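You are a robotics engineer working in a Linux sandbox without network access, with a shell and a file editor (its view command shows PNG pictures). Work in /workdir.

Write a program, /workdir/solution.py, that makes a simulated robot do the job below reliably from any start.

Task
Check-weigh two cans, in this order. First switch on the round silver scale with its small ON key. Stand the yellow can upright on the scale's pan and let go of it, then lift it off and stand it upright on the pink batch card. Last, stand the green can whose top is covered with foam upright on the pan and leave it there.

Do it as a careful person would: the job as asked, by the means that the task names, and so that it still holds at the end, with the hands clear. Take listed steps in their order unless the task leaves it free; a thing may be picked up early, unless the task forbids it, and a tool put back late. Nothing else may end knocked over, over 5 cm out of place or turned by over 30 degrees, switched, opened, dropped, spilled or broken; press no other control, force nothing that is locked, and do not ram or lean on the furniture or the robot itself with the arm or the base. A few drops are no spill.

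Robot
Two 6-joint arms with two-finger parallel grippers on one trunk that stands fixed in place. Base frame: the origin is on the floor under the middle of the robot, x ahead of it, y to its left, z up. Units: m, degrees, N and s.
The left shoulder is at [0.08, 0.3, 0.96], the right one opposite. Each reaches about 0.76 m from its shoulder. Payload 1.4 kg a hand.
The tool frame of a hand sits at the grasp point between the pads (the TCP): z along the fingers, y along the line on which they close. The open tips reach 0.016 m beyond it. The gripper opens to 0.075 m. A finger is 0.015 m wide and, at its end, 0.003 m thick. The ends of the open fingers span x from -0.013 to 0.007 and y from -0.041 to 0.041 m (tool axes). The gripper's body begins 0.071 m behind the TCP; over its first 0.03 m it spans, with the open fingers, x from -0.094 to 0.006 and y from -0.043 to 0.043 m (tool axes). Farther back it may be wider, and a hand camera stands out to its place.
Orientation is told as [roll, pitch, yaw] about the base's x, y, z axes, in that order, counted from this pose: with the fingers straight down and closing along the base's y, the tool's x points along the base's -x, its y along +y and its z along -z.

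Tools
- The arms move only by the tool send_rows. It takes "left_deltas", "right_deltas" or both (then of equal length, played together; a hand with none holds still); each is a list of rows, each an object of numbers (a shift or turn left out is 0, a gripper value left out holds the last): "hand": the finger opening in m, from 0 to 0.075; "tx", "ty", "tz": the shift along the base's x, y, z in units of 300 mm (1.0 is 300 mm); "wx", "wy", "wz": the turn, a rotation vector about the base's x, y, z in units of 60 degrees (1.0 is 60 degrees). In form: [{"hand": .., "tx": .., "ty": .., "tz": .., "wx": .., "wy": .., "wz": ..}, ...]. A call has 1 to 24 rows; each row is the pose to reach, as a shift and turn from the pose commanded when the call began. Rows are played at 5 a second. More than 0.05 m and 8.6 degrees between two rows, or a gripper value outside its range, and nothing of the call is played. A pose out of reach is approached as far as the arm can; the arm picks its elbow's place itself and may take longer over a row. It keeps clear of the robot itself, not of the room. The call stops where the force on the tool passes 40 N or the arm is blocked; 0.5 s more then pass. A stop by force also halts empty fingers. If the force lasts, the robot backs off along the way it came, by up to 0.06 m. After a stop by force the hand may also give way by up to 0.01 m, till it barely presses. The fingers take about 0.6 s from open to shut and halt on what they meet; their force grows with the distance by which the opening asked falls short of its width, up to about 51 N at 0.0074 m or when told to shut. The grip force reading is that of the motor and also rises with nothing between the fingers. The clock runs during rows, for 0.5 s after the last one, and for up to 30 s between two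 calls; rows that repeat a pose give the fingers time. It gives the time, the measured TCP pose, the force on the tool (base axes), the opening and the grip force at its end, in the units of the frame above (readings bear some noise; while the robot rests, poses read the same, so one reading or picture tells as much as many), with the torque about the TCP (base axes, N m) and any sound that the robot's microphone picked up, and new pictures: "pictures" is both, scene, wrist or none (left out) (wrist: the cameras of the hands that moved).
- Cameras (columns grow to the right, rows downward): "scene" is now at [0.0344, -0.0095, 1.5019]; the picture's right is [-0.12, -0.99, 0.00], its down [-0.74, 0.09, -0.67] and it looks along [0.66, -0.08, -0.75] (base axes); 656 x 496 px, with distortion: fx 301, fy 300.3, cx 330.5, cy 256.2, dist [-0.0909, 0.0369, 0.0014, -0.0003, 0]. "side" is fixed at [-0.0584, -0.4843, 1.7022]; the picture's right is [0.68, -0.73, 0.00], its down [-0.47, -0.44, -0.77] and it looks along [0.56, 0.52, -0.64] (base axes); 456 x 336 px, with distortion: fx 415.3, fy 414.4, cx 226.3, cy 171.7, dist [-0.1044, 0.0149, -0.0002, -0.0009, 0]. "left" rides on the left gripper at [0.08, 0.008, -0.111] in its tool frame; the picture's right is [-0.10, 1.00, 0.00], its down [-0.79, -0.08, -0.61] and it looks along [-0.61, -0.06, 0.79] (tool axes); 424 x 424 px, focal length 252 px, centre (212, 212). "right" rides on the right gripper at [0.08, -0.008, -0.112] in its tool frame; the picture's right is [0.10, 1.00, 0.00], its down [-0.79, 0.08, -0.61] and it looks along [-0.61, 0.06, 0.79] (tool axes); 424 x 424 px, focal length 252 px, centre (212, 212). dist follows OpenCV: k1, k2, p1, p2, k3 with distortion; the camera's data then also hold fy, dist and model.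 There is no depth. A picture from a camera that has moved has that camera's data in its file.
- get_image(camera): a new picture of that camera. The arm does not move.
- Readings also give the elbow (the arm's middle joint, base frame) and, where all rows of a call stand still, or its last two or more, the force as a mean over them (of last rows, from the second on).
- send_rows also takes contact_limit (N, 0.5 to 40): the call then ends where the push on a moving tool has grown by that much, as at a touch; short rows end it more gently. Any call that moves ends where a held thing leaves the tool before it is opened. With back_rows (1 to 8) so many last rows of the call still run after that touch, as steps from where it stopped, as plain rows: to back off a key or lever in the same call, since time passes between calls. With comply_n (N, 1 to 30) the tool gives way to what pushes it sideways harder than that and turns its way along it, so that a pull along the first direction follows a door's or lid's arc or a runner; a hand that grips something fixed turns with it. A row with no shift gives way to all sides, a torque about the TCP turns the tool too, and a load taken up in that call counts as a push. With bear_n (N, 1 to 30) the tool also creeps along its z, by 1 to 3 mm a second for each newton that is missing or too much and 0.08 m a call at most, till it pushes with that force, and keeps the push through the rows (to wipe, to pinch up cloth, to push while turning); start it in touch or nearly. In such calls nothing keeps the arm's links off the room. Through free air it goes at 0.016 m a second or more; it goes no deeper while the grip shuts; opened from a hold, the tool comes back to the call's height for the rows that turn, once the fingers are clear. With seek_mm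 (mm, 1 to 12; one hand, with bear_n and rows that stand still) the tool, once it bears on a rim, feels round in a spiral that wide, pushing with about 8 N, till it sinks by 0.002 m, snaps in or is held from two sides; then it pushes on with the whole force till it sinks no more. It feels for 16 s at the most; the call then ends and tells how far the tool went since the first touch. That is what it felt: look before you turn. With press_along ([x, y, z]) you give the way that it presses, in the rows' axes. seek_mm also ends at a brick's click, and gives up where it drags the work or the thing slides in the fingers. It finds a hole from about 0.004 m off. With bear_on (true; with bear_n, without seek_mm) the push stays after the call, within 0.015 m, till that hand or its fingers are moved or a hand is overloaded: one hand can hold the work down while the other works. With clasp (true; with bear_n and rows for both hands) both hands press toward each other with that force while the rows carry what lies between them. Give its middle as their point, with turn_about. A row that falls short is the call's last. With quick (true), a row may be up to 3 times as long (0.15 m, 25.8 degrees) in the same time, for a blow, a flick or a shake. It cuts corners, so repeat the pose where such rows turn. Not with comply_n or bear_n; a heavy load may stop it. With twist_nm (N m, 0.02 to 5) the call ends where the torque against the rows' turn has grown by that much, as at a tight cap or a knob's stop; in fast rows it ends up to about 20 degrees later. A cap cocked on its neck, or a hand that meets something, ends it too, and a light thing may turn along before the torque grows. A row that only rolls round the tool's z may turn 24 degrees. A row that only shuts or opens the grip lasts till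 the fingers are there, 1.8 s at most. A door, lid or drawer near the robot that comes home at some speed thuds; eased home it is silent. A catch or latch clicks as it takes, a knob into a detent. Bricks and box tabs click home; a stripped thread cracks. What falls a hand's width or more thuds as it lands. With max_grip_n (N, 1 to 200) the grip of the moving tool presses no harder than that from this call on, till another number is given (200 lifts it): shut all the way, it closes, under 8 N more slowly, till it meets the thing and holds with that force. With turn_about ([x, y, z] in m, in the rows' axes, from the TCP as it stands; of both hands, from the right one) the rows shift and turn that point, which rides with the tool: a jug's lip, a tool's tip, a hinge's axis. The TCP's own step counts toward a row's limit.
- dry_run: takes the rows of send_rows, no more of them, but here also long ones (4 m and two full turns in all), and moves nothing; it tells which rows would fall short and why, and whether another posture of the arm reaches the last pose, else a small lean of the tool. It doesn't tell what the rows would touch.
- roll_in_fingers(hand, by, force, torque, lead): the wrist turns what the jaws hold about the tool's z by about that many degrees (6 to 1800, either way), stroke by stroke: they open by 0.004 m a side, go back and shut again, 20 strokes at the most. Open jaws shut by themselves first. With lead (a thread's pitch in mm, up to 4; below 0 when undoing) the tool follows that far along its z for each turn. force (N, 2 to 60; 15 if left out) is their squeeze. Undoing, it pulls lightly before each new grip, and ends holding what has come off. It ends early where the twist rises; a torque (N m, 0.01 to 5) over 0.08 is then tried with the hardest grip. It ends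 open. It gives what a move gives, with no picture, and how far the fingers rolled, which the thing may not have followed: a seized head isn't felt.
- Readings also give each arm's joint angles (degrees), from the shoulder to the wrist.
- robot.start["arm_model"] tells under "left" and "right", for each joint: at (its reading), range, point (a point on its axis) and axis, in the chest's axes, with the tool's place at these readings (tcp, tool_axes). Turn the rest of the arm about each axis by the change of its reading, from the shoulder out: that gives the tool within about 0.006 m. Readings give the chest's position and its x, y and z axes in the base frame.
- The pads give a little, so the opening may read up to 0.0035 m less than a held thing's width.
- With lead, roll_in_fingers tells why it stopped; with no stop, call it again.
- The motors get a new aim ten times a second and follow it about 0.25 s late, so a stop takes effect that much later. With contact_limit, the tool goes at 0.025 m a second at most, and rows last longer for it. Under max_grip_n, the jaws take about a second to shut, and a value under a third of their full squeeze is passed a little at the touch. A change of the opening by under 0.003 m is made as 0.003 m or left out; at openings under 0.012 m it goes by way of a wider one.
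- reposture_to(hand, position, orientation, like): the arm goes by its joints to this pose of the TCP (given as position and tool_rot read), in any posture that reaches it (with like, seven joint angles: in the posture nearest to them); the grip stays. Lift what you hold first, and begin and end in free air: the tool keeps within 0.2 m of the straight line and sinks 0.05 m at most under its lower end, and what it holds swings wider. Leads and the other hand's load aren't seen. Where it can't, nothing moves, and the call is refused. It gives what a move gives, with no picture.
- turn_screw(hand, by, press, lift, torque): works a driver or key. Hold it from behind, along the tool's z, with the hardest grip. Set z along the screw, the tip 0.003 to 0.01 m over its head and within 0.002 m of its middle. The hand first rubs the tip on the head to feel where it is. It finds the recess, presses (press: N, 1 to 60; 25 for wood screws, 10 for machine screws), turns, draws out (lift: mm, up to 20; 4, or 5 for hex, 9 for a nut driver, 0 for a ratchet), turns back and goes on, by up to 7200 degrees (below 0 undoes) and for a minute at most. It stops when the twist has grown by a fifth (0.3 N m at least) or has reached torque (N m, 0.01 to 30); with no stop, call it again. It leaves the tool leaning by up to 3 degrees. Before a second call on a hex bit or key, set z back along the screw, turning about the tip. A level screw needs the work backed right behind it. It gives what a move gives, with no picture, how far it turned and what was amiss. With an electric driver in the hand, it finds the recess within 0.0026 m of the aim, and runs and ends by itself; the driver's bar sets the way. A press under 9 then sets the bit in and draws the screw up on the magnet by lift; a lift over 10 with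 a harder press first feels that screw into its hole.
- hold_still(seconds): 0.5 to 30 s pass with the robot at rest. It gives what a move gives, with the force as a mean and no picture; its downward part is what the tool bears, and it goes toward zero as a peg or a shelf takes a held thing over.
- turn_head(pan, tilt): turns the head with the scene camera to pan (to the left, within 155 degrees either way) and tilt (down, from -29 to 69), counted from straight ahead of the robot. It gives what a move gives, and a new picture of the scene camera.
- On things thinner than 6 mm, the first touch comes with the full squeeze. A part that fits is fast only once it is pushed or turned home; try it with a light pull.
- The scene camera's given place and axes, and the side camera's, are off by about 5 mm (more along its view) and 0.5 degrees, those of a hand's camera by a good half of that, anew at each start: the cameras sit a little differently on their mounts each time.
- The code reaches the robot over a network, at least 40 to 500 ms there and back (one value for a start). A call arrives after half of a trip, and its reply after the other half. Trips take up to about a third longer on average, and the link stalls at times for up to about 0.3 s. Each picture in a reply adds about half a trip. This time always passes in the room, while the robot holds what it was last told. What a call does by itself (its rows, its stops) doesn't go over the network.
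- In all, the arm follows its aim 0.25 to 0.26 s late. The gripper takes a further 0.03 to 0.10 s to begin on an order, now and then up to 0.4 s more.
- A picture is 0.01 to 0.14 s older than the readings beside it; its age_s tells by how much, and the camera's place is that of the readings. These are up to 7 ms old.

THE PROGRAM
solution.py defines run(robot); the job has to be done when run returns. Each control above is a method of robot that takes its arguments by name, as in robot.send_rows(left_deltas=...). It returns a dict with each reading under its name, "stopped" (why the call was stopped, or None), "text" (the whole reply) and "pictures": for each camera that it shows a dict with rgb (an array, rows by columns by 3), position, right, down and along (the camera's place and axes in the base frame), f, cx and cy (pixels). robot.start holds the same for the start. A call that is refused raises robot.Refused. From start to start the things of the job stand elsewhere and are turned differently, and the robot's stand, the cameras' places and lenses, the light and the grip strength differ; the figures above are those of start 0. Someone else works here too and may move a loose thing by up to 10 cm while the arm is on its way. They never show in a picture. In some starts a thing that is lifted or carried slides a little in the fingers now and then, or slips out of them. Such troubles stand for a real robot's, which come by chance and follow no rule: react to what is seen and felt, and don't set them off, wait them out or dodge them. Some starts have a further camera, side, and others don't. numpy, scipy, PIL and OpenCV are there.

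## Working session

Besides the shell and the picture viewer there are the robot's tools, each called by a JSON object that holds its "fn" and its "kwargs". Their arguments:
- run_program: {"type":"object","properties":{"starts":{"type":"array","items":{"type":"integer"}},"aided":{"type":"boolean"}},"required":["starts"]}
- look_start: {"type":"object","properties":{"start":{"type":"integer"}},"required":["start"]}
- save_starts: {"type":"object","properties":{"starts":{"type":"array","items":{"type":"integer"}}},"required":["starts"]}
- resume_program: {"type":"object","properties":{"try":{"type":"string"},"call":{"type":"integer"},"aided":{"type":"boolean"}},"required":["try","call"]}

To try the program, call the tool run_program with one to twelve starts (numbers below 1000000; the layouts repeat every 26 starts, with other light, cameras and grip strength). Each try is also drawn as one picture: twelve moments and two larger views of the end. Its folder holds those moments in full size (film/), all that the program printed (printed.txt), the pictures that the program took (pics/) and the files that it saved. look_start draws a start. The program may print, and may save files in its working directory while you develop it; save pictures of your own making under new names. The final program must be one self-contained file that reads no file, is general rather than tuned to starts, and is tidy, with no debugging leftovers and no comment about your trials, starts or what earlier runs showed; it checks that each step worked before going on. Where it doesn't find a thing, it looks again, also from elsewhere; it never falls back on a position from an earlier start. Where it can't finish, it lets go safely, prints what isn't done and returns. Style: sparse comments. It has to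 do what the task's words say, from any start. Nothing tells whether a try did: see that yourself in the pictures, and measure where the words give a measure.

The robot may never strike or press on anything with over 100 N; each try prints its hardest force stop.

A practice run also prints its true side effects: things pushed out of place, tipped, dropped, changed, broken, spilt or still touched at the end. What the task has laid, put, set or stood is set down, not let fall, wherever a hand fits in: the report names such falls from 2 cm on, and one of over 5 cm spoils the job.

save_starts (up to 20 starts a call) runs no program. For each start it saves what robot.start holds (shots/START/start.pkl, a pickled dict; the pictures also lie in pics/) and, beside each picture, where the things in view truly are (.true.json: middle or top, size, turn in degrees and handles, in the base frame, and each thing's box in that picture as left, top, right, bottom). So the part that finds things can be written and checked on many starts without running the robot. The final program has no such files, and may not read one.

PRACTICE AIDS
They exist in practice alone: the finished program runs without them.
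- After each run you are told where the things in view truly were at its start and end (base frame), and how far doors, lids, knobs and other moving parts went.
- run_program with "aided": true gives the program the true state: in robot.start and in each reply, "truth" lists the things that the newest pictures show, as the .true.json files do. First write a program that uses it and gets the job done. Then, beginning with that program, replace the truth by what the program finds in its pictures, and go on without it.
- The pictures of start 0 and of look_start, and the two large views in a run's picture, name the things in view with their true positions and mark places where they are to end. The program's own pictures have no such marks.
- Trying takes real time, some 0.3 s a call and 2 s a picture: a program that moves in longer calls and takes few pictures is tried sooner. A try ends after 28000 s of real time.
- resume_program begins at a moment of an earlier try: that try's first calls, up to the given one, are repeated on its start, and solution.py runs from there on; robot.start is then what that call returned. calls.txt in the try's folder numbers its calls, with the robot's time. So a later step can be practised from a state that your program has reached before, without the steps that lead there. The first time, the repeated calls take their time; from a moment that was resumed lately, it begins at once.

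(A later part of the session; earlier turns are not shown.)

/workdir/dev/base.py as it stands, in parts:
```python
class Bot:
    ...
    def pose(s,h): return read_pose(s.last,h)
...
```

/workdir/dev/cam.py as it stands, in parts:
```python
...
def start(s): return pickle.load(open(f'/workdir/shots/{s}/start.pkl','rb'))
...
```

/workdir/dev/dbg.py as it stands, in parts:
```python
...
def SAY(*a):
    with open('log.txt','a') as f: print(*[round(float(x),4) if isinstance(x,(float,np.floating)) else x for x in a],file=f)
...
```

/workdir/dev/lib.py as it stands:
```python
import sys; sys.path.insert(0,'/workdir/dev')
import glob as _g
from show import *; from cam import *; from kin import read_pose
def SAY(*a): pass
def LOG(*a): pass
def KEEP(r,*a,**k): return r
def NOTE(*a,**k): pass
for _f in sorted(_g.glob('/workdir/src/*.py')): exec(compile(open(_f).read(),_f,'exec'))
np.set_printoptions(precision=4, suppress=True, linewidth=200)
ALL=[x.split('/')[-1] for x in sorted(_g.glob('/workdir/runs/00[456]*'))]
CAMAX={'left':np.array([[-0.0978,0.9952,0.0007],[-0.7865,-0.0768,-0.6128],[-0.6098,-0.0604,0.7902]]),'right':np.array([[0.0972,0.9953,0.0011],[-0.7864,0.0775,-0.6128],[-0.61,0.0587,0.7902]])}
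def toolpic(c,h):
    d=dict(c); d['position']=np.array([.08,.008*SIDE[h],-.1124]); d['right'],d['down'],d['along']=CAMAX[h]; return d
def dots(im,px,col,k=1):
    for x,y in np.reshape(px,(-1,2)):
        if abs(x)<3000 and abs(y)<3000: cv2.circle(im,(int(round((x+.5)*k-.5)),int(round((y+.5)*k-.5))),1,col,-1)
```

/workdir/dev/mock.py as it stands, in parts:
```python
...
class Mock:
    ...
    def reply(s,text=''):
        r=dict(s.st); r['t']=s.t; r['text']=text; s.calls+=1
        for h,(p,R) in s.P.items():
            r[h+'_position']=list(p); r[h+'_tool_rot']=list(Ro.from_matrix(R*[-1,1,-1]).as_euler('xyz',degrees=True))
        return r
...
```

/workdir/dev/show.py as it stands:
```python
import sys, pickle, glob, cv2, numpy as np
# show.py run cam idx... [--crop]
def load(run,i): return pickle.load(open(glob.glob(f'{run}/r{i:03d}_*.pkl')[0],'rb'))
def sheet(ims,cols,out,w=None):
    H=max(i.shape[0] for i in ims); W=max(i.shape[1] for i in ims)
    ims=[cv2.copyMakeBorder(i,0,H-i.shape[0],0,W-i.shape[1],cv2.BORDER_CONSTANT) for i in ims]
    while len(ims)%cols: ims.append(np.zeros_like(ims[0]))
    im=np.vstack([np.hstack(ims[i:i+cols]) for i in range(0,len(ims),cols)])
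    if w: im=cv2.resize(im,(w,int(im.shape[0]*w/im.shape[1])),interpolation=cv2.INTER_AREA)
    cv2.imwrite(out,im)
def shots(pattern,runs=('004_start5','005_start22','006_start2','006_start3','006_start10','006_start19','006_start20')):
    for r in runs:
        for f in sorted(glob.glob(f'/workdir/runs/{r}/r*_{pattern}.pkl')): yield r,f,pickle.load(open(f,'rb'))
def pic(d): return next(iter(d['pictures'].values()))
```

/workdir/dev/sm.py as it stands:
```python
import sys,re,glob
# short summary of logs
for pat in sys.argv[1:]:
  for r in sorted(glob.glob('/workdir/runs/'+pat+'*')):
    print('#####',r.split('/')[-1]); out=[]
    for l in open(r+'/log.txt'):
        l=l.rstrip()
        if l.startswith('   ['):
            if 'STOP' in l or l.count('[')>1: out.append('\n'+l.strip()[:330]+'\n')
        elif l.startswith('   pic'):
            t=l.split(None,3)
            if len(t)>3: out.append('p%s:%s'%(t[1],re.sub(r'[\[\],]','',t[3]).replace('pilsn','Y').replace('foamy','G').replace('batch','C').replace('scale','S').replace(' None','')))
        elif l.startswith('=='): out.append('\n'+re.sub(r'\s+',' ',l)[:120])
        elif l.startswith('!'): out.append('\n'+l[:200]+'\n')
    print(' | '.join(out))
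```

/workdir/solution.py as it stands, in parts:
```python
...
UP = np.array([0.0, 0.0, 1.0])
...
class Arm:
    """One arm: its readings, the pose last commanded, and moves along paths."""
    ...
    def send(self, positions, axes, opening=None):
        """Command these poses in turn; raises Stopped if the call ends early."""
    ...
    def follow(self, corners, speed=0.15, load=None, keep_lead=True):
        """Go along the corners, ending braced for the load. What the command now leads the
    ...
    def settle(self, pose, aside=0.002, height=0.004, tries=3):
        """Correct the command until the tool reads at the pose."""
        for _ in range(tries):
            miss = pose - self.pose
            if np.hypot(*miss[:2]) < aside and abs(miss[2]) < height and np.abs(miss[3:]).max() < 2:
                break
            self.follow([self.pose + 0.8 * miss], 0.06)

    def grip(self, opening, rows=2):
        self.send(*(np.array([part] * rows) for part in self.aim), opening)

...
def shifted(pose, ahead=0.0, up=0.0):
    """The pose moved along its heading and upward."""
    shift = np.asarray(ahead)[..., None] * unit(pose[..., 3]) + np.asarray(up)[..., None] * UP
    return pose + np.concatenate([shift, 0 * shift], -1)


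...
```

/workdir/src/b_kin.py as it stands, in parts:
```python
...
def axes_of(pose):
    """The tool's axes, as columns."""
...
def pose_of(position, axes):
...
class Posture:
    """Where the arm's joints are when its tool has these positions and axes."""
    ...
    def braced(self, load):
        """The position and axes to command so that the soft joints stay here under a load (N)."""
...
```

{"fn": "run_program", "kwargs": {"starts": [1,2,3,4,5,6], "aided": true}}

```text
start 1: the program ran to its end; ended at 200 s after 124 calls; force stops 0; side effects: none; picture: runs/010_start1/film.png
truly, at the start (base frame, m): scale power key middle [0.576, -0.295, 0.924], slid to -0.0 (shut 0.0, open 0.002); pilsner can middle [0.432, -0.015, 0.978], turned -123.0 degrees; scale pan top [0.552, -0.213, 0.934], turned -90.0 degrees; batch card middle [0.595, 0.066, 0.901], turned -89.0 degrees; foamy dark ale can middle [0.544, 0.261, 0.978], turned 135.0 degrees; can tab middle [0.39, -0.482, 1.054], turned to -0.0 degrees (shut 0.0, open 85.0); can tab middle [0.39, -0.406, 1.054], turned to -0.0 degrees (shut 0.0, open 85.0); dark ale can middle [0.4, -0.479, 0.979], turned 26.0 degrees; dark ale can middle [0.398, -0.4, 0.978], turned 38.0 degrees; dark ale can middle [0.401, -0.556, 0.979], turned -74.0 degrees; can tab middle [0.378, -0.321, 1.054], turned to -0.0 degrees (shut 0.0, open 85.0); dark ale can middle [0.386, -0.329, 0.978], turned 5.0 degrees; can tab middle [0.391, -0.627, 1.054], turned to -0.0 degrees (shut 0.0, open 85.0); dark ale can middle [0.4, -0.623, 0.979], turned 172.0 degrees; can tab middle [0.4, -0.267, 1.054], turned to -0.0 degrees (shut 0.0, open 85.0); dark ale can middle [0.392, -0.259, 0.978], turned 125.0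 degrees
truly, at the end (base frame, m): pilsner can middle [0.597, 0.066, 0.981], turned -72.0 degrees; scale pan top [0.552, -0.213, 0.934], turned -90.0 degrees; batch card middle [0.595, 0.066, 0.901], turned -89.0 degrees; foamy dark ale can middle [0.556, -0.219, 1.012], turned 92.0 degrees; can tab middle [0.39, -0.482, 1.054], turned to -0.0 degrees (shut 0.0, open 85.0); can tab middle [0.39, -0.406, 1.054], turned to -0.0 degrees (shut 0.0, open 85.0); can tab middle [0.408, -0.548, 1.054], turned to -0.0 degrees (shut 0.0, open 85.0); can tab middle [0.378, -0.321, 1.054], turned to -0.0 degrees (shut 0.0, open 85.0); dark ale can middle [0.4, -0.479, 0.979], turned 26.0 degrees; dark ale can middle [0.398, -0.4, 0.978], turned 38.0 degrees; can tab middle [0.391, -0.627, 1.054], turned to -0.0 degrees (shut 0.0, open 85.0); dark ale can middle [0.401, -0.556, 0.979], turned -74.0 degrees; dark ale can middle [0.386, -0.329, 0.978], turned 5.0 degrees; can tab middle [0.4, -0.267, 1.054], turned to -0.0 degrees (shut 0.0, open 85.0); dark ale can middle [0.4, -0.623, 0.979], turned 172.0 degrees; dark ale can middle [0.392, -0.259, 0.978], turned 125.0 degrees
truly, parts that move: scale power key slides from 0 (shut) to 2 (open) mm: -0 at the start, -0 to 0.8 on the way, -0 at the end; can tab turns from 0 (shut) to 85 (open) degrees: -0 at the start, -0 to -0 on the way, -0 at the end; can tab turns from 0 (shut) to 85 (open) degrees: -0 at the start, -0 to -0 on the way, -0 at the end; can tab turns from 0 (shut) to 85 (open) degrees: -0 at the start, -0 to -0 on the way, -0 at the end; can tab turns from 0 (shut) to 85 (open) degrees: -0 at the start, -0 to -0 on the way, -0 at the end; can tab turns from 0 (shut) to 85 (open) degrees: -0 at the start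, -0 to -0 on the way, -0 at the end; can tab turns from 0 (shut) to 85 (open) degrees: -0 at the start, -0 to -0 on the way, -0 at the end; can tab turns from 0 (shut) to 85 (open) degrees: -0 at the start, -0 to -0 on the way, -0 at the end

start 2: the program ran to its end; ended at 70 s after 44 calls; force stops 0; side effects: sample can is still touched; picture: runs/010_start2/film.png
truly, at the start (base frame, m): pilsner can middle [0.504, 0.125, 0.978], turned 20.0 degrees; scale pan top [0.652, -0.063, 0.934], turned -90.0 degrees; batch card middle [0.645, 0.165, 0.901], turned -87.0 degrees; foamy dark ale can middle [0.486, 0.336, 0.978], turned 162.0 degrees; can tab middle [0.5, 0.135, 1.054], turned to -0.0 degrees (shut 0.0, open 85.0); can tab middle [0.491, -0.477, 1.054], turned to -0.0 degrees (shut 0.0, open 85.0); dark ale can middle [0.5, -0.473, 0.979], turned 172.0 degrees; dark ale can middle [0.501, -0.406, 0.979], turned -74.0 degrees; near outfeed clamp knob middle [0.402, -0.69, 1.007], turned to 0.0 degrees (shut 0.0, open 180.0); dark ale can middle [0.501, -0.539, 0.979], turned -98.0 degrees; can tab middle [0.508, -0.398, 1.054], turned to -0.0 degrees (shut 0.0, open 85.0); can tab middle [0.508, -0.547, 1.054], turned to -0.0 degrees (shut 0.0, open 85.0); can tab middle [0.49, -0.332, 1.054], turned to -0.0 degrees (shut 0.0, open 85.0); can tab middle [0.504, -0.595, 1.054], turned to -0.0 degrees (shut 0.0, open 85.0); dark ale can middle [0.5, -0.329, 0.979], turned 26.0 degrees; dark ale can middle [0.501, -0.606, 0.979], turned -132.0 degrees
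truly, at the end (base frame, m): pilsner can middle [0.504, 0.124, 0.979], turned 21.0 degrees; scale pan top [0.652, -0.063, 0.934], turned -90.0 degrees; batch card middle [0.645, 0.165, 0.901], turned -87.0 degrees; foamy dark ale can middle [0.486, 0.336, 0.978], turned 162.0 degrees; dark ale can middle [0.492, -0.109, 0.978], turned 125.0 degrees; can tab middle [0.5, -0.117, 1.054], turned to -0.0 degrees (shut 0.0, open 85.0); digital scale middle [0.666, -0.08, 0.917], turned 41.0 degrees; can tab middle [0.491, -0.477, 1.054], turned to -0.0 degrees (shut 0.0, open 85.0); can tab middle [0.508, -0.398, 1.054], turned to -0.0 degrees (shut 0.0, open 85.0); can tab middle [0.478, -0.171, 1.054], turned to -0.0 degrees (shut 0.0, open 85.0); can tab middle [0.508, -0.547, 1.054], turned to -0.0 degrees (shut 0.0, open 85.0); dark ale can middle [0.486, -0.179, 0.978], turned 5.0 degrees; can tab middle [0.49, -0.332, 1.054], turned to -0.0 degrees (shut 0.0, open 85.0); can tab middle [0.504, -0.595, 1.054], turned to -0.0 degrees (shut 0.0, open 85.0); near outfeed clamp knob middle [0.402, -0.69, 1.007], turned to 0.0 degrees (shut 0.0, open 180.0); dark ale can middle [0.5, -0.473, 0.979], turned 172.0 degrees
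truly, parts that move: can tab turns from 0 (shut) to 85 (open) degrees: -0 at the start, -0 to -0 on the way, -0 at the end; can tab turns from 0 (shut) to 85 (open) degrees: -0 at the start, -0 to -0 on the way, -0 at the end; near outfeed clamp knob turns from 0 (shut) to 180 (open) degrees: 0 at the start, 0 to 0 on the way, 0 at the end; can tab turns from 0 (shut) to 85 (open) degrees: -0 at the start, -0 to -0 on the way, -0 at the end; can tab turns from 0 (shut) to 85 (open) degrees: -0 at the start, -0 to -0 on the way, -0 at the end; can tab turns from 0 (shut) to 85 (open) degrees: -0 at the start, -0 to -0 on the way, -0 at the end; can tab turns from 0 (shut) to 85 (open) degrees: -0 at the start, -0 to -0 on the way, -0 at the end; can tab turns from 0 (shut) to 85 (open) degrees: -0 at the start, -0 to -0 on the way, -0 at the end
Stopped('stopped in row 7 (left hand): the arm was blocked; the commanded pose is now the measured one')

start 3: the program ran to its end; ended at 170 s after 118 calls; force stops 0; side effects: none; picture: runs/010_start3/film.png
truly, at the start (base frame, m): pilsner can middle [0.406, -0.145, 0.978], turned 138.0 degrees; scale pan top [0.552, -0.413, 0.934], turned -90.0 degrees; batch card middle [0.563, -0.255, 0.901], turned -4.0 degrees; foamy dark ale can middle [0.589, -0.124, 0.978], turned -123.0 degrees; can tab middle [0.4, -0.467, 1.054], turned to -0.0 degrees (shut 0.0, open 85.0); dark ale can middle [0.392, -0.459, 0.978], turned 125.0 degrees; dark ale can middle [0.386, -0.529, 0.978], turned 5.0 degrees; can tab middle [0.39, -0.606, 1.054], turned to -0.0 degrees (shut 0.0, open 85.0); dark ale can middle [0.398, -0.6, 0.978], turned 38.0 degrees; dark ale can middle [0.4, -0.679, 0.979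], turned 26.0 degrees; dark ale can middle [0.401, -0.756, 0.979], turned -74.0 degrees; can tab middle [0.399, -0.153, 1.054], turned to -0.0 degrees (shut 0.0, open 85.0); digital scale middle [0.566, -0.43, 0.917], turned 41.0 degrees; dark ale can middle [0.4, -0.823, 0.979], turned 172.0 degrees; red stop button middle [0.7, 0.383, 0.967], slid to -0.0 (shut 0.0, open 0.005)
truly, at the end (base frame, m): pilsner can middle [0.564, -0.261, 0.981], turned 103.0 degrees; scale pan top [0.552, -0.413, 0.934], turned -90.0 degrees; batch card middle [0.563, -0.255, 0.901], turned -4.0 degrees; foamy dark ale can middle [0.556, -0.413, 1.012], turned -151.0 degrees; can tab middle [0.378, -0.521, 1.054], turned to -0.0 degrees (shut 0.0, open 85.0); can tab middle [0.4, -0.467, 1.054], turned to -0.0 degrees (shut 0.0, open 85.0); dark ale can middle [0.392, -0.459, 0.978], turned 125.0 degrees; can tab middle [0.39, -0.606, 1.054], turned to -0.0 degrees (shut 0.0, open 85.0); dark ale can middle [0.386, -0.529, 0.978], turned 5.0 degrees; dark ale can middle [0.398, -0.6, 0.978], turned 38.0 degrees; can tab middle [0.39, -0.682, 1.054], turned to -0.0 degrees (shut 0.0, open 85.0); dark ale can middle [0.4, -0.679, 0.979], turned 26.0 degrees; can tab middle [0.408, -0.748, 1.054], turned to -0.0 degrees (shut 0.0, open 85.0); can tab middle [0.553, -0.263, 1.056], turned to -0.0 degrees (shut 0.0, open 85.0); dark ale can middle [0.401, -0.756, 0.979], turned -74.0 degrees; digital scale middle [0.566, -0.43, 0.917], turned 41.0 degrees
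truly, parts that move: can tab turns from 0 (shut) to 85 (open) degrees: -0 at the start, -0 to -0 on the way, -0 at the end; can tab turns from 0 (shut) to 85 (open) degrees: -0 at the start, -0 to -0 on the way, -0 at the end; can tab turns from 0 (shut) to 85 (open) degrees: -0 at the start, -0 to -0 on the way, -0 at the end; red stop button slides from 0 (shut) to 5 (open) mm: -0 at the start, -0 to -0 on the way, -0 at the end; can tab turns from 0 (shut) to 85 (open) degrees: -0 at the start, -0 to -0 on the way, -0 at the end; can tab turns from 0 (shut) to 85 (open) degrees: -0 at the start, -0 to -0 on the way, -0 at the end; can tab turns from 0 (shut) to 85 (open) degrees: -0 at the start, -0 to -0 on the way, -0 at the end; scale power key slides from 0 (shut) to 2 (open) mm: -0 at the start, -0 to 1 on the way, -0 at the end

start 4: the program ran to its end; ended at 197 s after 127 calls; force stops 0; side effects: none; picture: runs/010_start4/film.png
truly, at the start (base frame, m): scale power key middle [0.576, -0.295, 0.924], slid to -0.0 (shut 0.0, open 0.002); pilsner can middle [0.395, 0.086, 0.978], turned 40.0 degrees; scale pan top [0.552, -0.213, 0.934], turned -90.0 degrees; batch card middle [0.597, -0.04, 0.901], turned 0.0 degrees; foamy dark ale can middle [0.593, 0.094, 0.978], turned 28.0 degrees; can tab middle [0.39, -0.482, 1.054], turned to -0.0 degrees (shut 0.0, open 85.0); can tab middle [0.39, -0.406, 1.054], turned to -0.0 degrees (shut 0.0, open 85.0); dark ale can middle [0.4, -0.479, 0.979], turned 26.0 degrees; dark ale can middle [0.398, -0.4, 0.978], turned 38.0 degrees; can tab middle [0.408, -0.548, 1.054], turned to -0.0 degrees (shut 0.0, open 85.0); dark ale can middle [0.401, -0.556, 0.979], turned -74.0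 degrees; can tab middle [0.378, -0.321, 1.054], turned to -0.0 degrees (shut 0.0, open 85.0); dark ale can middle [0.386, -0.329, 0.978], turned 5.0 degrees; can tab middle [0.391, -0.627, 1.054], turned to -0.0 degrees (shut 0.0, open 85.0); can tab middle [0.388, 0.094, 1.054], turned to -0.0 degrees (shut 0.0, open 85.0); dark ale can middle [0.4, -0.623, 0.979], turned 172.0 degrees
truly, at the end (base frame, m): scale power key middle [0.576, -0.295, 0.924], slid to -0.0 (shut 0.0, open 0.002); pilsner can middle [0.601, -0.041, 0.981], turned 26.0 degrees; scale pan top [0.552, -0.213, 0.934], turned -90.0 degrees; batch card middle [0.597, -0.04, 0.901], turned 0.0 degrees; foamy dark ale can middle [0.553, -0.218, 1.012], turned -35.0 degrees; can tab middle [0.39, -0.482, 1.054], turned to -0.0 degrees (shut 0.0, open 85.0); can tab middle [0.39, -0.406, 1.054], turned to -0.0 degrees (shut 0.0, open 85.0); can tab middle [0.408, -0.548, 1.054], turned to -0.0 degrees (shut 0.0, open 85.0); can tab middle [0.378, -0.321, 1.054], turned to -0.0 degrees (shut 0.0, open 85.0); dark ale can middle [0.4, -0.479, 0.979], turned 26.0 degrees; can tab middle [0.391, -0.627, 1.054], turned to -0.0 degrees (shut 0.0, open 85.0); dark ale can middle [0.398, -0.4, 0.978], turned 38.0 degrees; dark ale can middle [0.401, -0.556, 0.979], turned -74.0 degrees; dark ale can middle [0.386, -0.329, 0.978], turned 5.0 degrees; can tab middle [0.4, -0.267, 1.054], turned to -0.0 degrees (shut 0.0, open 85.0); dark ale can middle [0.4, -0.623, 0.979], turned 172.0 degrees
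truly, parts that move: scale power key slides from 0 (shut) to 2 (open) mm: -0 at the start, -0 to 0.9 on the way, -0 at the end; can tab turns from 0 (shut) to 85 (open) degrees: -0 at the start, -0 to -0 on the way, -0 at the end; can tab turns from 0 (shut) to 85 (open) degrees: -0 at the start, -0 to -0 on the way, -0 at the end; can tab turns from 0 (shut) to 85 (open) degrees: -0 at the start, -0 to -0 on the way, -0 at the end; can tab turns from 0 (shut) to 85 (open) degrees: -0 at the start, -0 to -0 on the way, -0 at the end; can tab turns from 0 (shut) to 85 (open) degrees: -0 at the start, -0 to -0 on the way, -0 at the end; can tab turns from 0 (shut) to 85 (open) degrees: -0 at the start, -0 to -0 on the way, -0 at the end; can tab turns from 0 (shut) to 85 (open) degrees: -0 at the start, -0 to -0 on the way, -0 at the end

start 5: the program ran to its end; ended at 78 s after 42 calls; force stops 0; side effects: sample can is still touched; picture: runs/010_start5/film.png
truly, at the start (base frame, m): scale power key middle [0.676, -0.245, 0.924], slid to -0.0 (shut 0.0, open 0.002); pilsner can middle [0.545, 0.065, 0.978], turned 39.0 degrees; scale pan top [0.652, -0.163, 0.934], turned -90.0 degrees; batch card middle [0.685, 0.079, 0.901], turned -84.0 degrees; foamy dark ale can middle [0.659, 0.231, 0.978], turned -103.0 degrees; dark ale can middle [0.486, -0.279, 0.978], turned 5.0 degrees; dark ale can middle [0.498, -0.35, 0.978], turned 38.0 degrees; dark ale can middle [0.492, -0.209, 0.978], turned 125.0 degrees; can tab middle [0.478, -0.271, 1.054], turned to -0.0 degrees (shut 0.0, open 85.0); dark ale can middle [0.5, -0.429, 0.979], turned 26.0 degrees; can tab middle [0.49, -0.356, 1.054], turned to -0.0 degrees (shut 0.0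, open 85.0); can tab middle [0.5, -0.217, 1.054], turned to -0.0 degrees (shut 0.0, open 85.0); can tab middle [0.49, -0.432, 1.054], turned to -0.0 degrees (shut 0.0, open 85.0); dark ale can middle [0.501, -0.506, 0.979], turned -74.0 degrees; can tab middle [0.538, 0.073, 1.054], turned to -0.0 degrees (shut 0.0, open 85.0); can tab middle [0.508, -0.498, 1.054], turned to -0.0 degrees (shut 0.0, open 85.0)
truly, at the end (base frame, m): scale power key middle [0.676, -0.245, 0.924], slid to -0.0 (shut 0.0, open 0.002); pilsner can middle [0.544, 0.063, 0.98], turned 39.0 degrees; scale pan top [0.652, -0.163, 0.934], turned -90.0 degrees; batch card middle [0.685, 0.079, 0.901], turned -84.0 degrees; foamy dark ale can middle [0.659, 0.231, 0.978], turned -103.0 degrees; dark ale can middle [0.492, -0.209, 0.978], turned 125.0 degrees; digital scale middle [0.666, -0.18, 0.917], turned 41.0 degrees; can tab middle [0.5, -0.217, 1.054], turned to -0.0 degrees (shut 0.0, open 85.0); scale zero key middle [0.73, -0.198, 0.924], slid to -0.0 (shut 0.0, open 0.002); can tab middle [0.478, -0.271, 1.054], turned to -0.0 degrees (shut 0.0, open 85.0); dark ale can middle [0.486, -0.279, 0.978], turned 5.0 degrees; empty tray middle [0.912, -0.121, 0.979], turned -89.0 degrees; dark ale can middle [0.498, -0.35, 0.978], turned 38.0 degrees; can tab middle [0.49, -0.356, 1.054], turned to -0.0 degrees (shut 0.0, open 85.0); slatted rack top [0.98, 0.095, 0.942], turned -90.0 degrees
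truly, parts that move: scale power key slides from 0 (shut) to 2 (open) mm: -0 at the start, -0 to 0.9 on the way, -0 at the end; can tab turns from 0 (shut) to 85 (open) degrees: -0 at the start, -0 to -0 on the way, -0 at the end; can tab turns from 0 (shut) to 85 (open) degrees: -0 at the start, -0 to -0 on the way, -0 at the end; can tab turns from 0 (shut) to 85 (open) degrees: -0 at the start, -0 to -0 on the way, -0 at the end; can tab turns from 0 (shut) to 85 (open) degrees: -0 at the start, -0 to -0 on the way, -0 at the end; can tab turns from 0 (shut) to 85 (open) degrees: -0 at the start, -0 to -0 on the way, -0 at the end; can tab turns from 0 (shut) to 85 (open) degrees: -0 at the start, -0 to -0 on the way, -0 at the end; can tab turns from 0 (shut) to 85 (open) degrees: -0 at the start, -0 to -0 on the way, -0 at the end
Stopped('stopped in row 5 (right hand): the arm was blocked; the commanded pose is now the measured one')

start 6: the program ran to its end; ended at 70 s after 40 calls; force stops 0; side effects: sample can is still touched; picture: runs/010_start6/film.png
truly, at the start (base frame, m): scale power key middle [0.676, -0.195, 0.924], slid to -0.0 (shut 0.0, open 0.002); pilsner can middle [0.538, 0.19, 0.978], turned -58.0 degrees; scale pan top [0.652, -0.113, 0.934], turned -90.0 degrees; batch card middle [0.697, 0.06, 0.901], turned 0.0 degrees; foamy dark ale can middle [0.645, 0.217, 0.978], turned -149.0 degrees; dark ale can middle [0.486, -0.229, 0.978], turned 5.0 degrees; dark ale can middle [0.498, -0.3, 0.978], turned 38.0 degrees; dark ale can middle [0.492, -0.159, 0.978], turned 125.0 degrees; can tab middle [0.478, -0.221, 1.054], turned to -0.0 degrees (shut 0.0, open 85.0); can tab middle [0.547, 0.196,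 1.054], turned to -0.0 degrees (shut 0.0, open 85.0); dark ale can middle [0.5, -0.379, 0.979], turned 26.0 degrees; can tab middle [0.49, -0.306, 1.054], turned to -0.0 degrees (shut 0.0, open 85.0); can tab middle [0.5, -0.167, 1.054], turned to -0.0 degrees (shut 0.0, open 85.0); can tab middle [0.49, -0.382, 1.054], turned to -0.0 degrees (shut 0.0, open 85.0); dark ale can middle [0.501, -0.456, 0.979], turned -74.0 degrees; can tab middle [0.508, -0.448, 1.054], turned to -0.0 degrees (shut 0.0, open 85.0)
truly, at the end (base frame, m): scale power key middle [0.676, -0.195, 0.924], slid to -0.0 (shut 0.0, open 0.002); pilsner can middle [0.537, 0.191, 0.979], turned -58.0 degrees; scale pan top [0.652, -0.113, 0.934], turned -90.0 degrees; batch card middle [0.697, 0.06, 0.901], turned 0.0 degrees; foamy dark ale can middle [0.645, 0.217, 0.978], turned -149.0 degrees; can tab middle [0.546, 0.197, 1.054], turned to -0.0 degrees (shut 0.0, open 85.0); dark ale can middle [0.492, -0.159, 0.978], turned 125.0 degrees; digital scale middle [0.666, -0.13, 0.917], turned 41.0 degrees; can tab middle [0.5, -0.167, 1.054], turned to -0.0 degrees (shut 0.0, open 85.0); scale zero key middle [0.73, -0.148, 0.924], slid to -0.0 (shut 0.0, open 0.002); can tab middle [0.478, -0.221, 1.054], turned to -0.0 degrees (shut 0.0, open 85.0); dark ale can middle [0.486, -0.229, 0.978], turned 5.0 degrees
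truly, parts that move: scale power key slides from 0 (shut) to 2 (open) mm: -0 at the start, -0 to 1.1 on the way, -0 at the end; can tab turns from 0 (shut) to 85 (open) degrees: -0 at the start, -0 to -0 on the way, -0 at the end; can tab turns from 0 (shut) to 85 (open) degrees: -0 at the start, -0 to -0 on the way, -0 at the end; can tab turns from 0 (shut) to 85 (open) degrees: -0 at the start, -0 to -0 on the way, -0 at the end; can tab turns from 0 (shut) to 85 (open) degrees: -0 at the start, -0 to -0 on the way, -0 at the end; can tab turns from 0 (shut) to 85 (open) degrees: -0 at the start, -0 to -0 on the way, -0 at the end; can tab turns from 0 (shut) to 85 (open) degrees: -0 at the start, -0 to -0 on the way, -0 at the end; can tab turns from 0 (shut) to 85 (open) degrees: -0 at the start, -0 to -0 on the way, -0 at the end
Stopped('stopped in row 9 (right hand): the arm was blocked; the commanded pose is now the measured one')
```

```bash
cd /workdir && python3 dev/sm.py 010; for s in 2 5 6; do grep -B3 STOP runs/010_start$s/log.txt | cut -c1-130; done
```

```text
##### 010_start1
p0:Y 432 -15 978 0; S 552 -213 934; C 595 66 901 0; G 544 261 978 0 | 
[34r5] 570 -298 944 -9 20 -89 | res -1 -2 3 0 1 0 | L0.0 F 6 0 2 w0.0  ['heard: click']
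 | 
== move yellow pan right [ 0.4364 -0.0167 1.022 -18.032 65. 0. ] None 0.029 | p13:Y 432 -14 979 0 | p14:Y 430 -16 999 1 | p15:Y 545 -207 1041 0 | p17:Y 551 -207 1012 0 | p18:Y 551 -207 1012 1 | p19:Y 551 -207 1012 0 | 
== move yellow card right [ 0.5575 -0.2112 1.056 -39.8806 65. 0. ] None 0.0292 | p26:Y 551 -207 1037 1 | p27:Y 591 62 1004 2 | p29:Y 598 65 981 1 | p30:Y 597 65 981 1 | p31:Y 597 66 981 0 | 
== move green pan left [ 0.5478 0.2675 1.022 -3.8087 85. 0. ] None 0.0284 | p38:G 544 261 979 0 | p39:G 544 261 998 1 | p40:G 553 -213 1037 1 | p42:G 554 -218 1013 1 | p43:G 555 -218 1013 1 | p44:G 556 -219 1012 0
##### 010_start2
p0:Y 504 125 978 0; S 652 -63 934; C 645 165 901 0; G 486 336 978 0 | 
[37r11] 675 -155 932 35 37 -90 | res 1 1 -3 0 0 0 | L-6.0 F -5 -2 6 w0.0  ['heard: click']
 | 
== move yellow pan left [ 0.5099 0.1258 1.022 -21.1729 85. 0. ] None 0.0282 | p12:Y 504 124 979 0 | 
[67l7] 488 120 1033 -21 85 0 | res 0 0 0 0 0 0 | L4.8 F -2 1 -1 w65.0 STOP ['stops so far: 1', 'stopped in row 7 (left hand): the arm was blocked; the commanded pose is now the measured one']

##### 010_start3
p0:Y 406 -145 978 0; S 552 -413 934; C 563 -255 901 0; G 589 -124 978 0 | 
[29r5] 572 -504 949 0 25 -90 | res 0 -1 3 0 1 0 | L0.0 F 8 -3 2 w0.0  ['heard: click']
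 | 
== move yellow pan right [ 0.4094 -0.1496 1.022 23.2951 65. 0. ] None 0.03 | p12:Y 406 -145 979 0 | p13:Y 405 -144 1000 1 | p14:Y 555 -417 1039 2 | p16:Y 561 -419 1013 2 | p17:Y 561 -419 1013 1 | p18:Y 561 -421 1012 0 | 
== move yellow card right [ 0.5678 -0.4279 1.056 -54.1418 65. 0. ] None 0.0297 | p25:Y 560 -421 1036 0 | p26:Y 560 -262 994 3 | p28:Y 563 -262 981 2 | p29:Y 563 -262 981 1 | p30:Y 564 -261 981 0 | 
== move green pan right [ 0.5918 -0.1299 1.022 -12.2608 65. 0. ] None 0.0292 | p37:G 590 -124 979 0 | p38:G 588 -124 997 1 | p39:G 551 -411 1040 1 | p41:G 556 -414 1012 1 | p43:G 556 -413 1012 0
##### 010_start4
p0:Y 395 86 978 0; S 552 -213 934; C 597 -40 901 0; G 593 94 978 0 | 
[27r6] 567 -298 938 -14 20 -89 | res 0 1 -8 -3 0 -2 | L0.0 F 4 1 4 w0.0  ['heard: click']
 | 
== move yellow pan right [ 0.3872 0.0834 1.022 39.5164 65. 0. ] None 0.029 | p12:Y 395 86 979 0 | p13:Y 396 87 998 1 | p14:Y 548 -220 1041 3 | p16:Y 552 -223 1013 2 | p18:Y 553 -219 1012 0 | 
== move yellow card right [ 0.5463 -0.2223 1.056 -45.9166 65. 0. ] None 0.0289 | p26:Y 552 -220 1039 1 | p27:Y 590 -42 1009 2 | p29:Y 593 -42 983 3 | p30:Y 593 -42 982 3 | p31:Y 601 -41 981 0 | 
== move green pan right [ 0.5848 0.0898 1.022 16.602 70. 0. ] None 0.0287 | p38:G 593 94 979 0 | p39:G 594 94 1003 0 | p40:G 550 -222 1027 2 | p42:G 552 -222 1013 2 | p44:G 553 -218 1012 0
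##### 010_start5
p0:Y 545 65 978 0; S 652 -163 934; C 685 79 901 0; G 659 231 978 0 | 
[34r5] 672 -253 946 25 35 -91 | res -1 -1 8 0 1 0 | L0.0 F 9 0 3 w0.0  ['heard: click']
 | 
== move yellow pan right [ 0.5496 0.0775 1.022 27.6357 85. 0. ] None 0.0253 | p12:Y 545 65 979 0 | 
[75r5] 549 73 1036 28 83 3 | res -2 -2 21 0 2 0 | L4.8 F 0 0 0 w64.3 STOP ['stops so far: 1', 'stopped in row 5 (right hand): the arm was blocked; the commanded pose is now the measured one']
 | p13:Y 544 63 980 2
##### 010_start6
p0:Y 538 190 978 0; S 652 -113 934; C 697 60 901 0; G 645 217 978 0 | 
[31r5] 670 -205 945 35 38 -80 | res -1 -2 6 0 1 0 | L0.0 F 9 2 2 w0.0  ['heard: click']
 | 
[34r10] 667 -206 942 35 37 -80 | res 2 -1 9 -1 1 -1 | L-6.0 F 2 1 5 w0.0  ['heard: click']
 | 
== move yellow pan right [ 0.5358 0.193 1.022 46.0175 85. 0. ] None 0.0248 | p12:Y 537 191 979 1 | 
[67r9] 533 194 1036 46 85 4 | res 0 1 -1 0 0 0 | L4.8 F 0 0 0 w64.7 STOP ['stops so far: 1', 'stopped in row 9 (right hand): the arm was blocked; the commanded pose is now the measured one']

  in hand [ 5.  -0.1 43.6] 0.65
beyond -0.0181 -0.0136
carry [[0.488, 0.12, 1.058, -20.923], [0.528, 0.09, 1.058, -25.266], [0.548, 0.066, 1.064, -27.403], [0.576, 0.032, 1.088, -36.28]
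   [67l7] 488 120 1033 -21 85 0 | res 0 0 0 0 0 0 | L4.8 F -2 1 -1 w65.0 STOP ['stops so far: 1', 'stopped in row 7 (left hand): t
beyond -0.0032 -0.0042
carry [[0.549, 0.072, 1.06, 28.346], [0.576, -0.015, 1.075, -17.098], [0.593, -0.048, 1.091, -23.013], [0.62, -0.112, 1.091, -31.7
   [72r8] 549 72 1038 28 85 3 | res 0 0 -4 0 0 0 | L4.8 F -1 -1 -4 w64.3  
   [75r5] 549 73 1036 28 83 3 | res -2 -2 21 0 2 0 | L4.8 F 0 0 0 w64.3 STOP ['stops so far: 1', 'stopped in row 5 (right hand): t
  in hand [-0.1  1.9 30.4] 0.62
beyond -0.0011 0.004
carry [[0.532, 0.195, 1.06, 46.181], [0.561, 0.158, 1.065, 54.59], [0.609, 0.084, 1.059, 63.528], [0.624, 0.007, 1.091, 65.953], [
   [67r9] 533 194 1036 46 85 4 | res 0 1 -1 0 0 0 | L4.8 F 0 0 0 w64.7 STOP ['stops so far: 1', 'stopped in row 9 (right hand): th
```

```bash
cd /workdir && for s in 2 5 6; do grep -B7 STOP runs/010_start$s/log.txt | grep '^   \[' | cut -c1-90; tail -6 runs/010_start$s/calls.txt | tr '\n' ';'; echo; done; grep -A3 '^carry' runs/010_start1/log.txt | grep '^   \[' | cut -c1-90; python3 - <<'E'
import sys; sys.path.insert(0,'/workdir/dev')
from lib import *
for h,p in [('left',[.488,.120,1.033,-21,85,0]),('right',[.549,.072,1.06,28,85,3]),('right',[.532,.195,1.035,46,85,4]),('left',[.55,.267,1.03,-4,85,0]),('right',[.55,.203,1.06,36,80,0])]:
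    p=np.array(p); P=Posture(h,p[:3],axes_of(p)); q,A=P.braced(4.8); print(((q-p[:3])*1000).round(),(pose_of(q,A)-p)[3:].round(1),P.angles.round(),Posture(h,q,A).angles.round())
E
ls runs/010_start2/film
```

```text
   [62l4] 488 120 1033 -21 85 0 | res 3 0 0 0 0 0 | L0.0 F -6 2 0 w75.1  
   [64l4] 488 120 1033 -21 85 -1 | res 2 0 0 0 0 0 | L0.0 F -3 2 0 w65.0  
   [67l7] 488 120 1033 -21 85 0 | res 0 0 0 0 0 0 | L4.8 F -2 1 -1 w65.0 STOP ['stops so f
39 62.2 s send_rows;40 63.8 s send_rows;41 63.9 s get_image;42 67.2 s send_rows;43 69.8 s hold_still;44 69.9 s get_image;
   [67r4] 549 71 1035 28 85 3 | res 2 0 -5 0 -1 0 | L0.0 F -4 -3 0 w74.8  
   [69r4] 549 72 1035 28 85 3 | res 2 -1 -5 0 -1 -1 | L0.0 F -4 -3 1 w64.3  
   [72r8] 549 72 1038 28 85 3 | res 0 0 -4 0 0 0 | L4.8 F -1 -1 -4 w64.3  
   [75r5] 549 73 1036 28 83 3 | res -2 -2 21 0 2 0 | L4.8 F 0 0 0 w64.3 STOP ['stops so fa
37 69.0 s send_rows;38 69.2 s get_image;39 72.4 s send_rows;40 74.6 s send_rows;41 77.3 s hold_still;42 77.5 s get_image;
   [62r4] 532 195 1035 47 85 4 | res 2 2 -7 0 -1 0 | L0.0 F -5 -5 -1 w74.9  
   [63r4] 532 195 1035 46 85 4 | res 2 1 -7 0 -1 0 | L0.0 F -4 -3 0 w65.0  
   [67r9] 533 194 1036 46 85 4 | res 0 1 -1 0 0 0 | L4.8 F 0 0 0 w64.7 STOP ['stops so far
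35 61.7 s send_rows;36 63.2 s send_rows;37 63.4 s get_image;38 67.2 s send_rows;39 69.8 s hold_still;40 69.8 s get_image;
   [70r5] 436 -10 1033 -17 66 3 | res -2 0 -2 0 0 0 | L4.8 F -1 -4 -6 w65.0  
   [72r5] 433 -13 1054 -17 65 2 | res -1 1 2 0 0 0 | L4.8 F -1 -5 -7 w65.0  
   [113r5] 553 -206 1062 -39 65 3 | res 0 -1 -2 0 0 0 | L4.8 F 1 1 -4 w65.2  
   [115r5] 553 -208 1087 -39 65 3 | res 1 0 -4 0 -1 -1 | L4.8 F -4 -3 -7 w65.2  
   [163l7] 550 262 1022 -4 86 -2 | res 0 0 -2 0 0 0 | L4.8 F 1 0 -6 w65.0  
   [164l5] 550 262 1036 -4 84 -2 | res 0 1 8 0 1 0 | L4.8 F 0 -1 -7 w65.0  
   [166l2] 551 263 1042 -4 85 -2 | res -1 0 10 0 1 0 | L4.8 F 1 0 -9 w65.0  
[ 6. -3. 52.] [ 0.   9.5 -0.5] [-24.  -2. 136. -39.   3.  -0.] [-24.  -4. 134. -45.   3.  -0.]
[ 3.  2. 61.] [-0.1  9.8  2.2] [ 40.  27.  93. -25. -12.   4.] [ 40.  25.  92. -31. -12.   4.]
[ 2.  2. 68.] [ 0.  10.4  0.1] [ 46.  43.  72. -21.  -0.   4.] [ 46.  41.  71. -27.  -0.   4.]
[ 7. -0. 53.] [-0.   9.7  0. ] [ -4.   4. 130. -39.  -0.   0.] [ -4.   2. 129. -46.  -0.   0.]
[ 2.  2. 67.] [0.  9.9 2.2] [ 49.  51.  49.   1. -12.   2.] [ 49.  48.  47.  -6. -12.   2.]
00_0s.png
01_8s.png
02_8s.png
03_11s.png
04_18s.png
05_30s.png
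06_37s.png
07_51s.png
08_51s.png
09_64s.png
10_70s.png
11_70s.png
```

View /workdir/runs/010_start2/film.png

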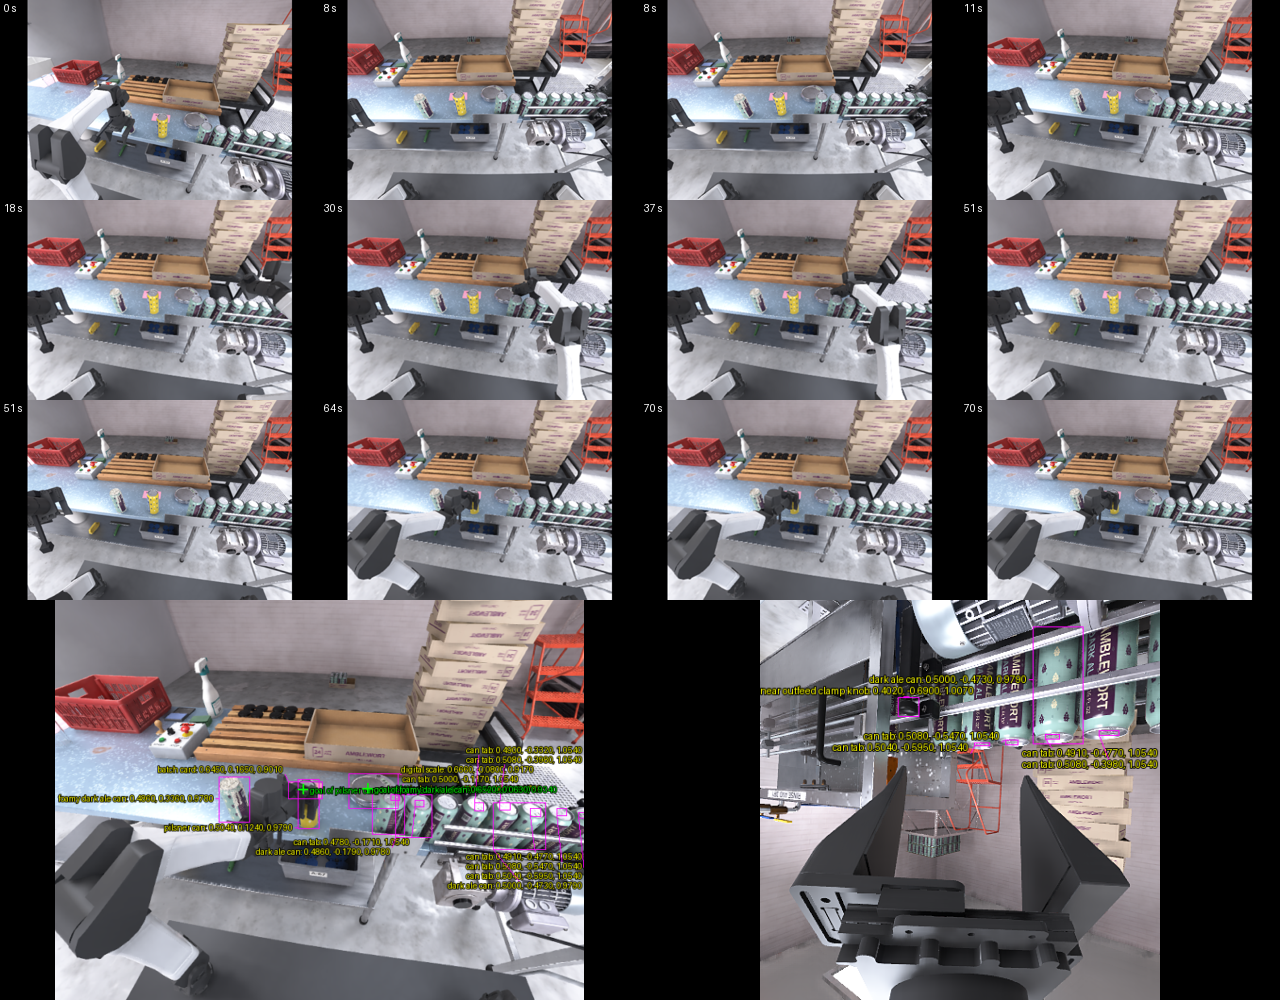

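```bash
cd /workdir && cat > dev/e3.py <<'E'

class HandCamera:
    def __init__(s,*a): s.shift=0
def run(robot):
    robot.start.setdefault("pictures",{}); robot.start["pictures"]=dict(right=None,left=None)
    arm=Arm(robot,"right"); held=arm.pose.copy()
    def trial(name,f):
        SAY("==",name)
        try:
            f(); SAY(arm.reply['right_joint angles'], Posture('right',*arm.aim).angles.round(1))
            arm.follow([shifted(held,up=-0.008)],0.025)
            arm.follow([held],0.04,load=0,keep_lead=False)
        except Stopped as e: SAY("   stopped")
        arm.follow([held],0.04,load=0,keep_lead=False)
    up=shifted(held,up=0.025)
    trial("one call 0.06",lambda: arm.follow([up],0.06,load=4.8,keep_lead=False))
    trial("one call 0.15",lambda: arm.follow([up],0.15,load=4.8,keep_lead=False))
    trial("one call 0.03",lambda: arm.follow([up],0.03,load=4.8,keep_lead=False))
    def two():
        arm.follow([held],0.06,load=3,keep_lead=False); arm.follow([up],0.1,load=4.8)
        arm.settle(up,0.004,0.004); arm.grip(0.0,10)
    trial("two",two)
    def slow():
        for L in (2,3,3.5,4,4.5,5,5.5,6,6.5): arm.follow([held],0.06,load=L,keep_lead=False)
    trial("steps",slow)
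    def shift_only():
        for k in range(5): arm.send(np.array([arm.aim[0]+UP*z for z in (.007,.014,.02,.02)]),np.array([arm.aim[1]]*4))
    trial("shift only",shift_only)
E
cat src/[a-d]*.py dev/dbg.py dev/e3.py > solution.py
```

```text
(no output)
```

{"fn": "resume_program", "kwargs": {"try": "010_start6", "call": 36}}

```text
start 6: the program crashed; ended at 63 s after 0 calls; force stops 0; side effects: sample can is still touched; picture: runs/011_start6/film.png
truly, at the start (base frame, m): scale power key middle [0.676, -0.195, 0.924], slid to -0.0 (shut 0.0, open 0.002); pilsner can middle [0.538, 0.19, 0.978], turned -58.0 degrees; scale pan top [0.652, -0.113, 0.934], turned -90.0 degrees; batch card middle [0.697, 0.06, 0.901], turned 0.0 degrees; foamy dark ale can middle [0.645, 0.217, 0.978], turned -149.0 degrees; dark ale can middle [0.486, -0.229, 0.978], turned 5.0 degrees; dark ale can middle [0.498, -0.3, 0.978], turned 38.0 degrees; dark ale can middle [0.492, -0.159, 0.978], turned 125.0 degrees; can tab middle [0.478, -0.221, 1.054], turned to -0.0 degrees (shut 0.0, open 85.0); can tab middle [0.547, 0.196, 1.054], turned to -0.0 degrees (shut 0.0, open 85.0); dark ale can middle [0.5, -0.379, 0.979], turned 26.0 degrees; can tab middle [0.49, -0.306, 1.054], turned to -0.0 degrees (shut 0.0, open 85.0); can tab middle [0.5, -0.167, 1.054], turned to -0.0 degrees (shut 0.0, open 85.0); can tab middle [0.49, -0.382, 1.054], turned to -0.0 degrees (shut 0.0, open 85.0); dark ale can middle [0.501, -0.456, 0.979], turned -74.0 degrees; can tab middle [0.508, -0.448, 1.054], turned to -0.0 degrees (shut 0.0, open 85.0)
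truly, at the end (base frame, m): scale power key middle [0.676, -0.195, 0.924], slid to -0.0 (shut 0.0, open 0.002); pilsner can middle [0.537, 0.191, 0.979], turned -58.0 degrees; scale pan top [0.652, -0.113, 0.934], turned -90.0 degrees; batch card middle [0.697, 0.06, 0.901], turned 0.0 degrees; foamy dark ale can middle [0.645, 0.217, 0.978], turned -149.0 degrees; can tab middle [0.546, 0.197, 1.054], turned to -0.0 degrees (shut 0.0, open 85.0); dark ale can middle [0.492, -0.159, 0.978], turned 125.0 degrees; digital scale middle [0.666, -0.13, 0.917], turned 41.0 degrees; can tab middle [0.5, -0.167, 1.054], turned to -0.0 degrees (shut 0.0, open 85.0); scale zero key middle [0.73, -0.148, 0.924], slid to -0.0 (shut 0.0, open 0.002); can tab middle [0.478, -0.221, 1.054], turned to -0.0 degrees (shut 0.0, open 85.0); dark ale can middle [0.486, -0.229, 0.978], turned 5.0 degrees
truly, parts that move: scale power key slides from 0 (shut) to 2 (open) mm: -0 at the start, -0 to 1.1 on the way, -0 at the end; can tab turns from 0 (shut) to 85 (open) degrees: -0 at the start, -0 to -0 on the way, -0 at the end; can tab turns from 0 (shut) to 85 (open) degrees: -0 at the start, -0 to -0 on the way, -0 at the end; can tab turns from 0 (shut) to 85 (open) degrees: -0 at the start, -0 to -0 on the way, -0 at the end; can tab turns from 0 (shut) to 85 (open) degrees: -0 at the start, -0 to -0 on the way, -0 at the end; can tab turns from 0 (shut) to 85 (open) degrees: -0 at the start, -0 to -0 on the way, -0 at the end; can tab turns from 0 (shut) to 85 (open) degrees: -0 at the start, -0 to -0 on the way, -0 at the end; can tab turns from 0 (shut) to 85 (open) degrees: -0 at the start, -0 to -0 on the way, -0 at the end
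Traceback (most recent call last):
  File "solution.py", line 324, in run
    up=shifted(held,up=0.025)
       ^^^^^^^
NameError: name 'shifted' is not defined
```

```bash
cd /workdir && cut -c1-120 $(ls -d runs/011*)/log.txt
```

```text
cut: runs/011_start6/log.txt: No such file or directory
```

```bash
cd /workdir && cat src/[a-d]*.py src/h_grasp.py dev/dbg.py dev/e3.py > solution.py && python3 dev/mock.py 6 2>&1 | tail -2
```

```text
6 ok 63 39 cpu 0.1
```

{"fn": "resume_program", "kwargs": {"try": "010_start6", "call": 36}}

```text
start 6: the program ran to its end; ended at 102 s after 22 calls; force stops 0; side effects: sample can is still touched; picture: runs/012_start6/film.png
truly, at the start (base frame, m): scale power key middle [0.676, -0.195, 0.924], slid to -0.0 (shut 0.0, open 0.002); pilsner can middle [0.538, 0.19, 0.978], turned -58.0 degrees; scale pan top [0.652, -0.113, 0.934], turned -90.0 degrees; batch card middle [0.697, 0.06, 0.901], turned 0.0 degrees; foamy dark ale can middle [0.645, 0.217, 0.978], turned -149.0 degrees; dark ale can middle [0.486, -0.229, 0.978], turned 5.0 degrees; dark ale can middle [0.498, -0.3, 0.978], turned 38.0 degrees; dark ale can middle [0.492, -0.159, 0.978], turned 125.0 degrees; can tab middle [0.478, -0.221, 1.054], turned to -0.0 degrees (shut 0.0, open 85.0); can tab middle [0.547, 0.196, 1.054], turned to -0.0 degrees (shut 0.0, open 85.0); dark ale can middle [0.5, -0.379, 0.979], turned 26.0 degrees; can tab middle [0.49, -0.306, 1.054], turned to -0.0 degrees (shut 0.0, open 85.0); can tab middle [0.5, -0.167, 1.054], turned to -0.0 degrees (shut 0.0, open 85.0); can tab middle [0.49, -0.382, 1.054], turned to -0.0 degrees (shut 0.0, open 85.0); dark ale can middle [0.501, -0.456, 0.979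], turned -74.0 degrees; can tab middle [0.508, -0.448, 1.054], turned to -0.0 degrees (shut 0.0, open 85.0)
truly, at the end (base frame, m): scale power key middle [0.676, -0.195, 0.924], slid to -0.0 (shut 0.0, open 0.002); pilsner can middle [0.54, 0.194, 0.979], turned -58.0 degrees; scale pan top [0.652, -0.113, 0.934], turned -90.0 degrees; batch card middle [0.697, 0.06, 0.901], turned 0.0 degrees; foamy dark ale can middle [0.645, 0.217, 0.978], turned -149.0 degrees; can tab middle [0.547, 0.199, 1.055], turned to -0.0 degrees (shut 0.0, open 85.0); digital scale middle [0.666, -0.13, 0.917], turned 41.0 degrees; dark ale can middle [0.492, -0.159, 0.978], turned 125.0 degrees; can tab middle [0.5, -0.167, 1.054], turned to -0.0 degrees (shut 0.0, open 85.0); scale zero key middle [0.73, -0.148, 0.924], slid to -0.0 (shut 0.0, open 0.002); can tab middle [0.478, -0.221, 1.054], turned to -0.0 degrees (shut 0.0, open 85.0); dark ale can middle [0.486, -0.229, 0.978], turned 5.0 degrees
truly, parts that move: scale power key slides from 0 (shut) to 2 (open) mm: -0 at the start, -0 to -0 on the way, -0 at the end; can tab turns from 0 (shut) to 85 (open) degrees: -0 at the start, -0 to -0 on the way, -0 at the end; can tab turns from 0 (shut) to 85 (open) degrees: -0 at the start, -0 to -0 on the way, -0 at the end; can tab turns from 0 (shut) to 85 (open) degrees: -0 at the start, -0 to -0 on the way, -0 at the end; can tab turns from 0 (shut) to 85 (open) degrees: -0 at the start, -0 to -0 on the way, -0 at the end; can tab turns from 0 (shut) to 85 (open) degrees: -0 at the start, -0 to -0 on the way, -0 at the end; can tab turns from 0 (shut) to 85 (open) degrees: -0 at the start, -0 to -0 on the way, -0 at the end; can tab turns from 0 (shut) to 85 (open) degrees: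 -0 at the start, -0 to -0 on the way, -0 at the end
```

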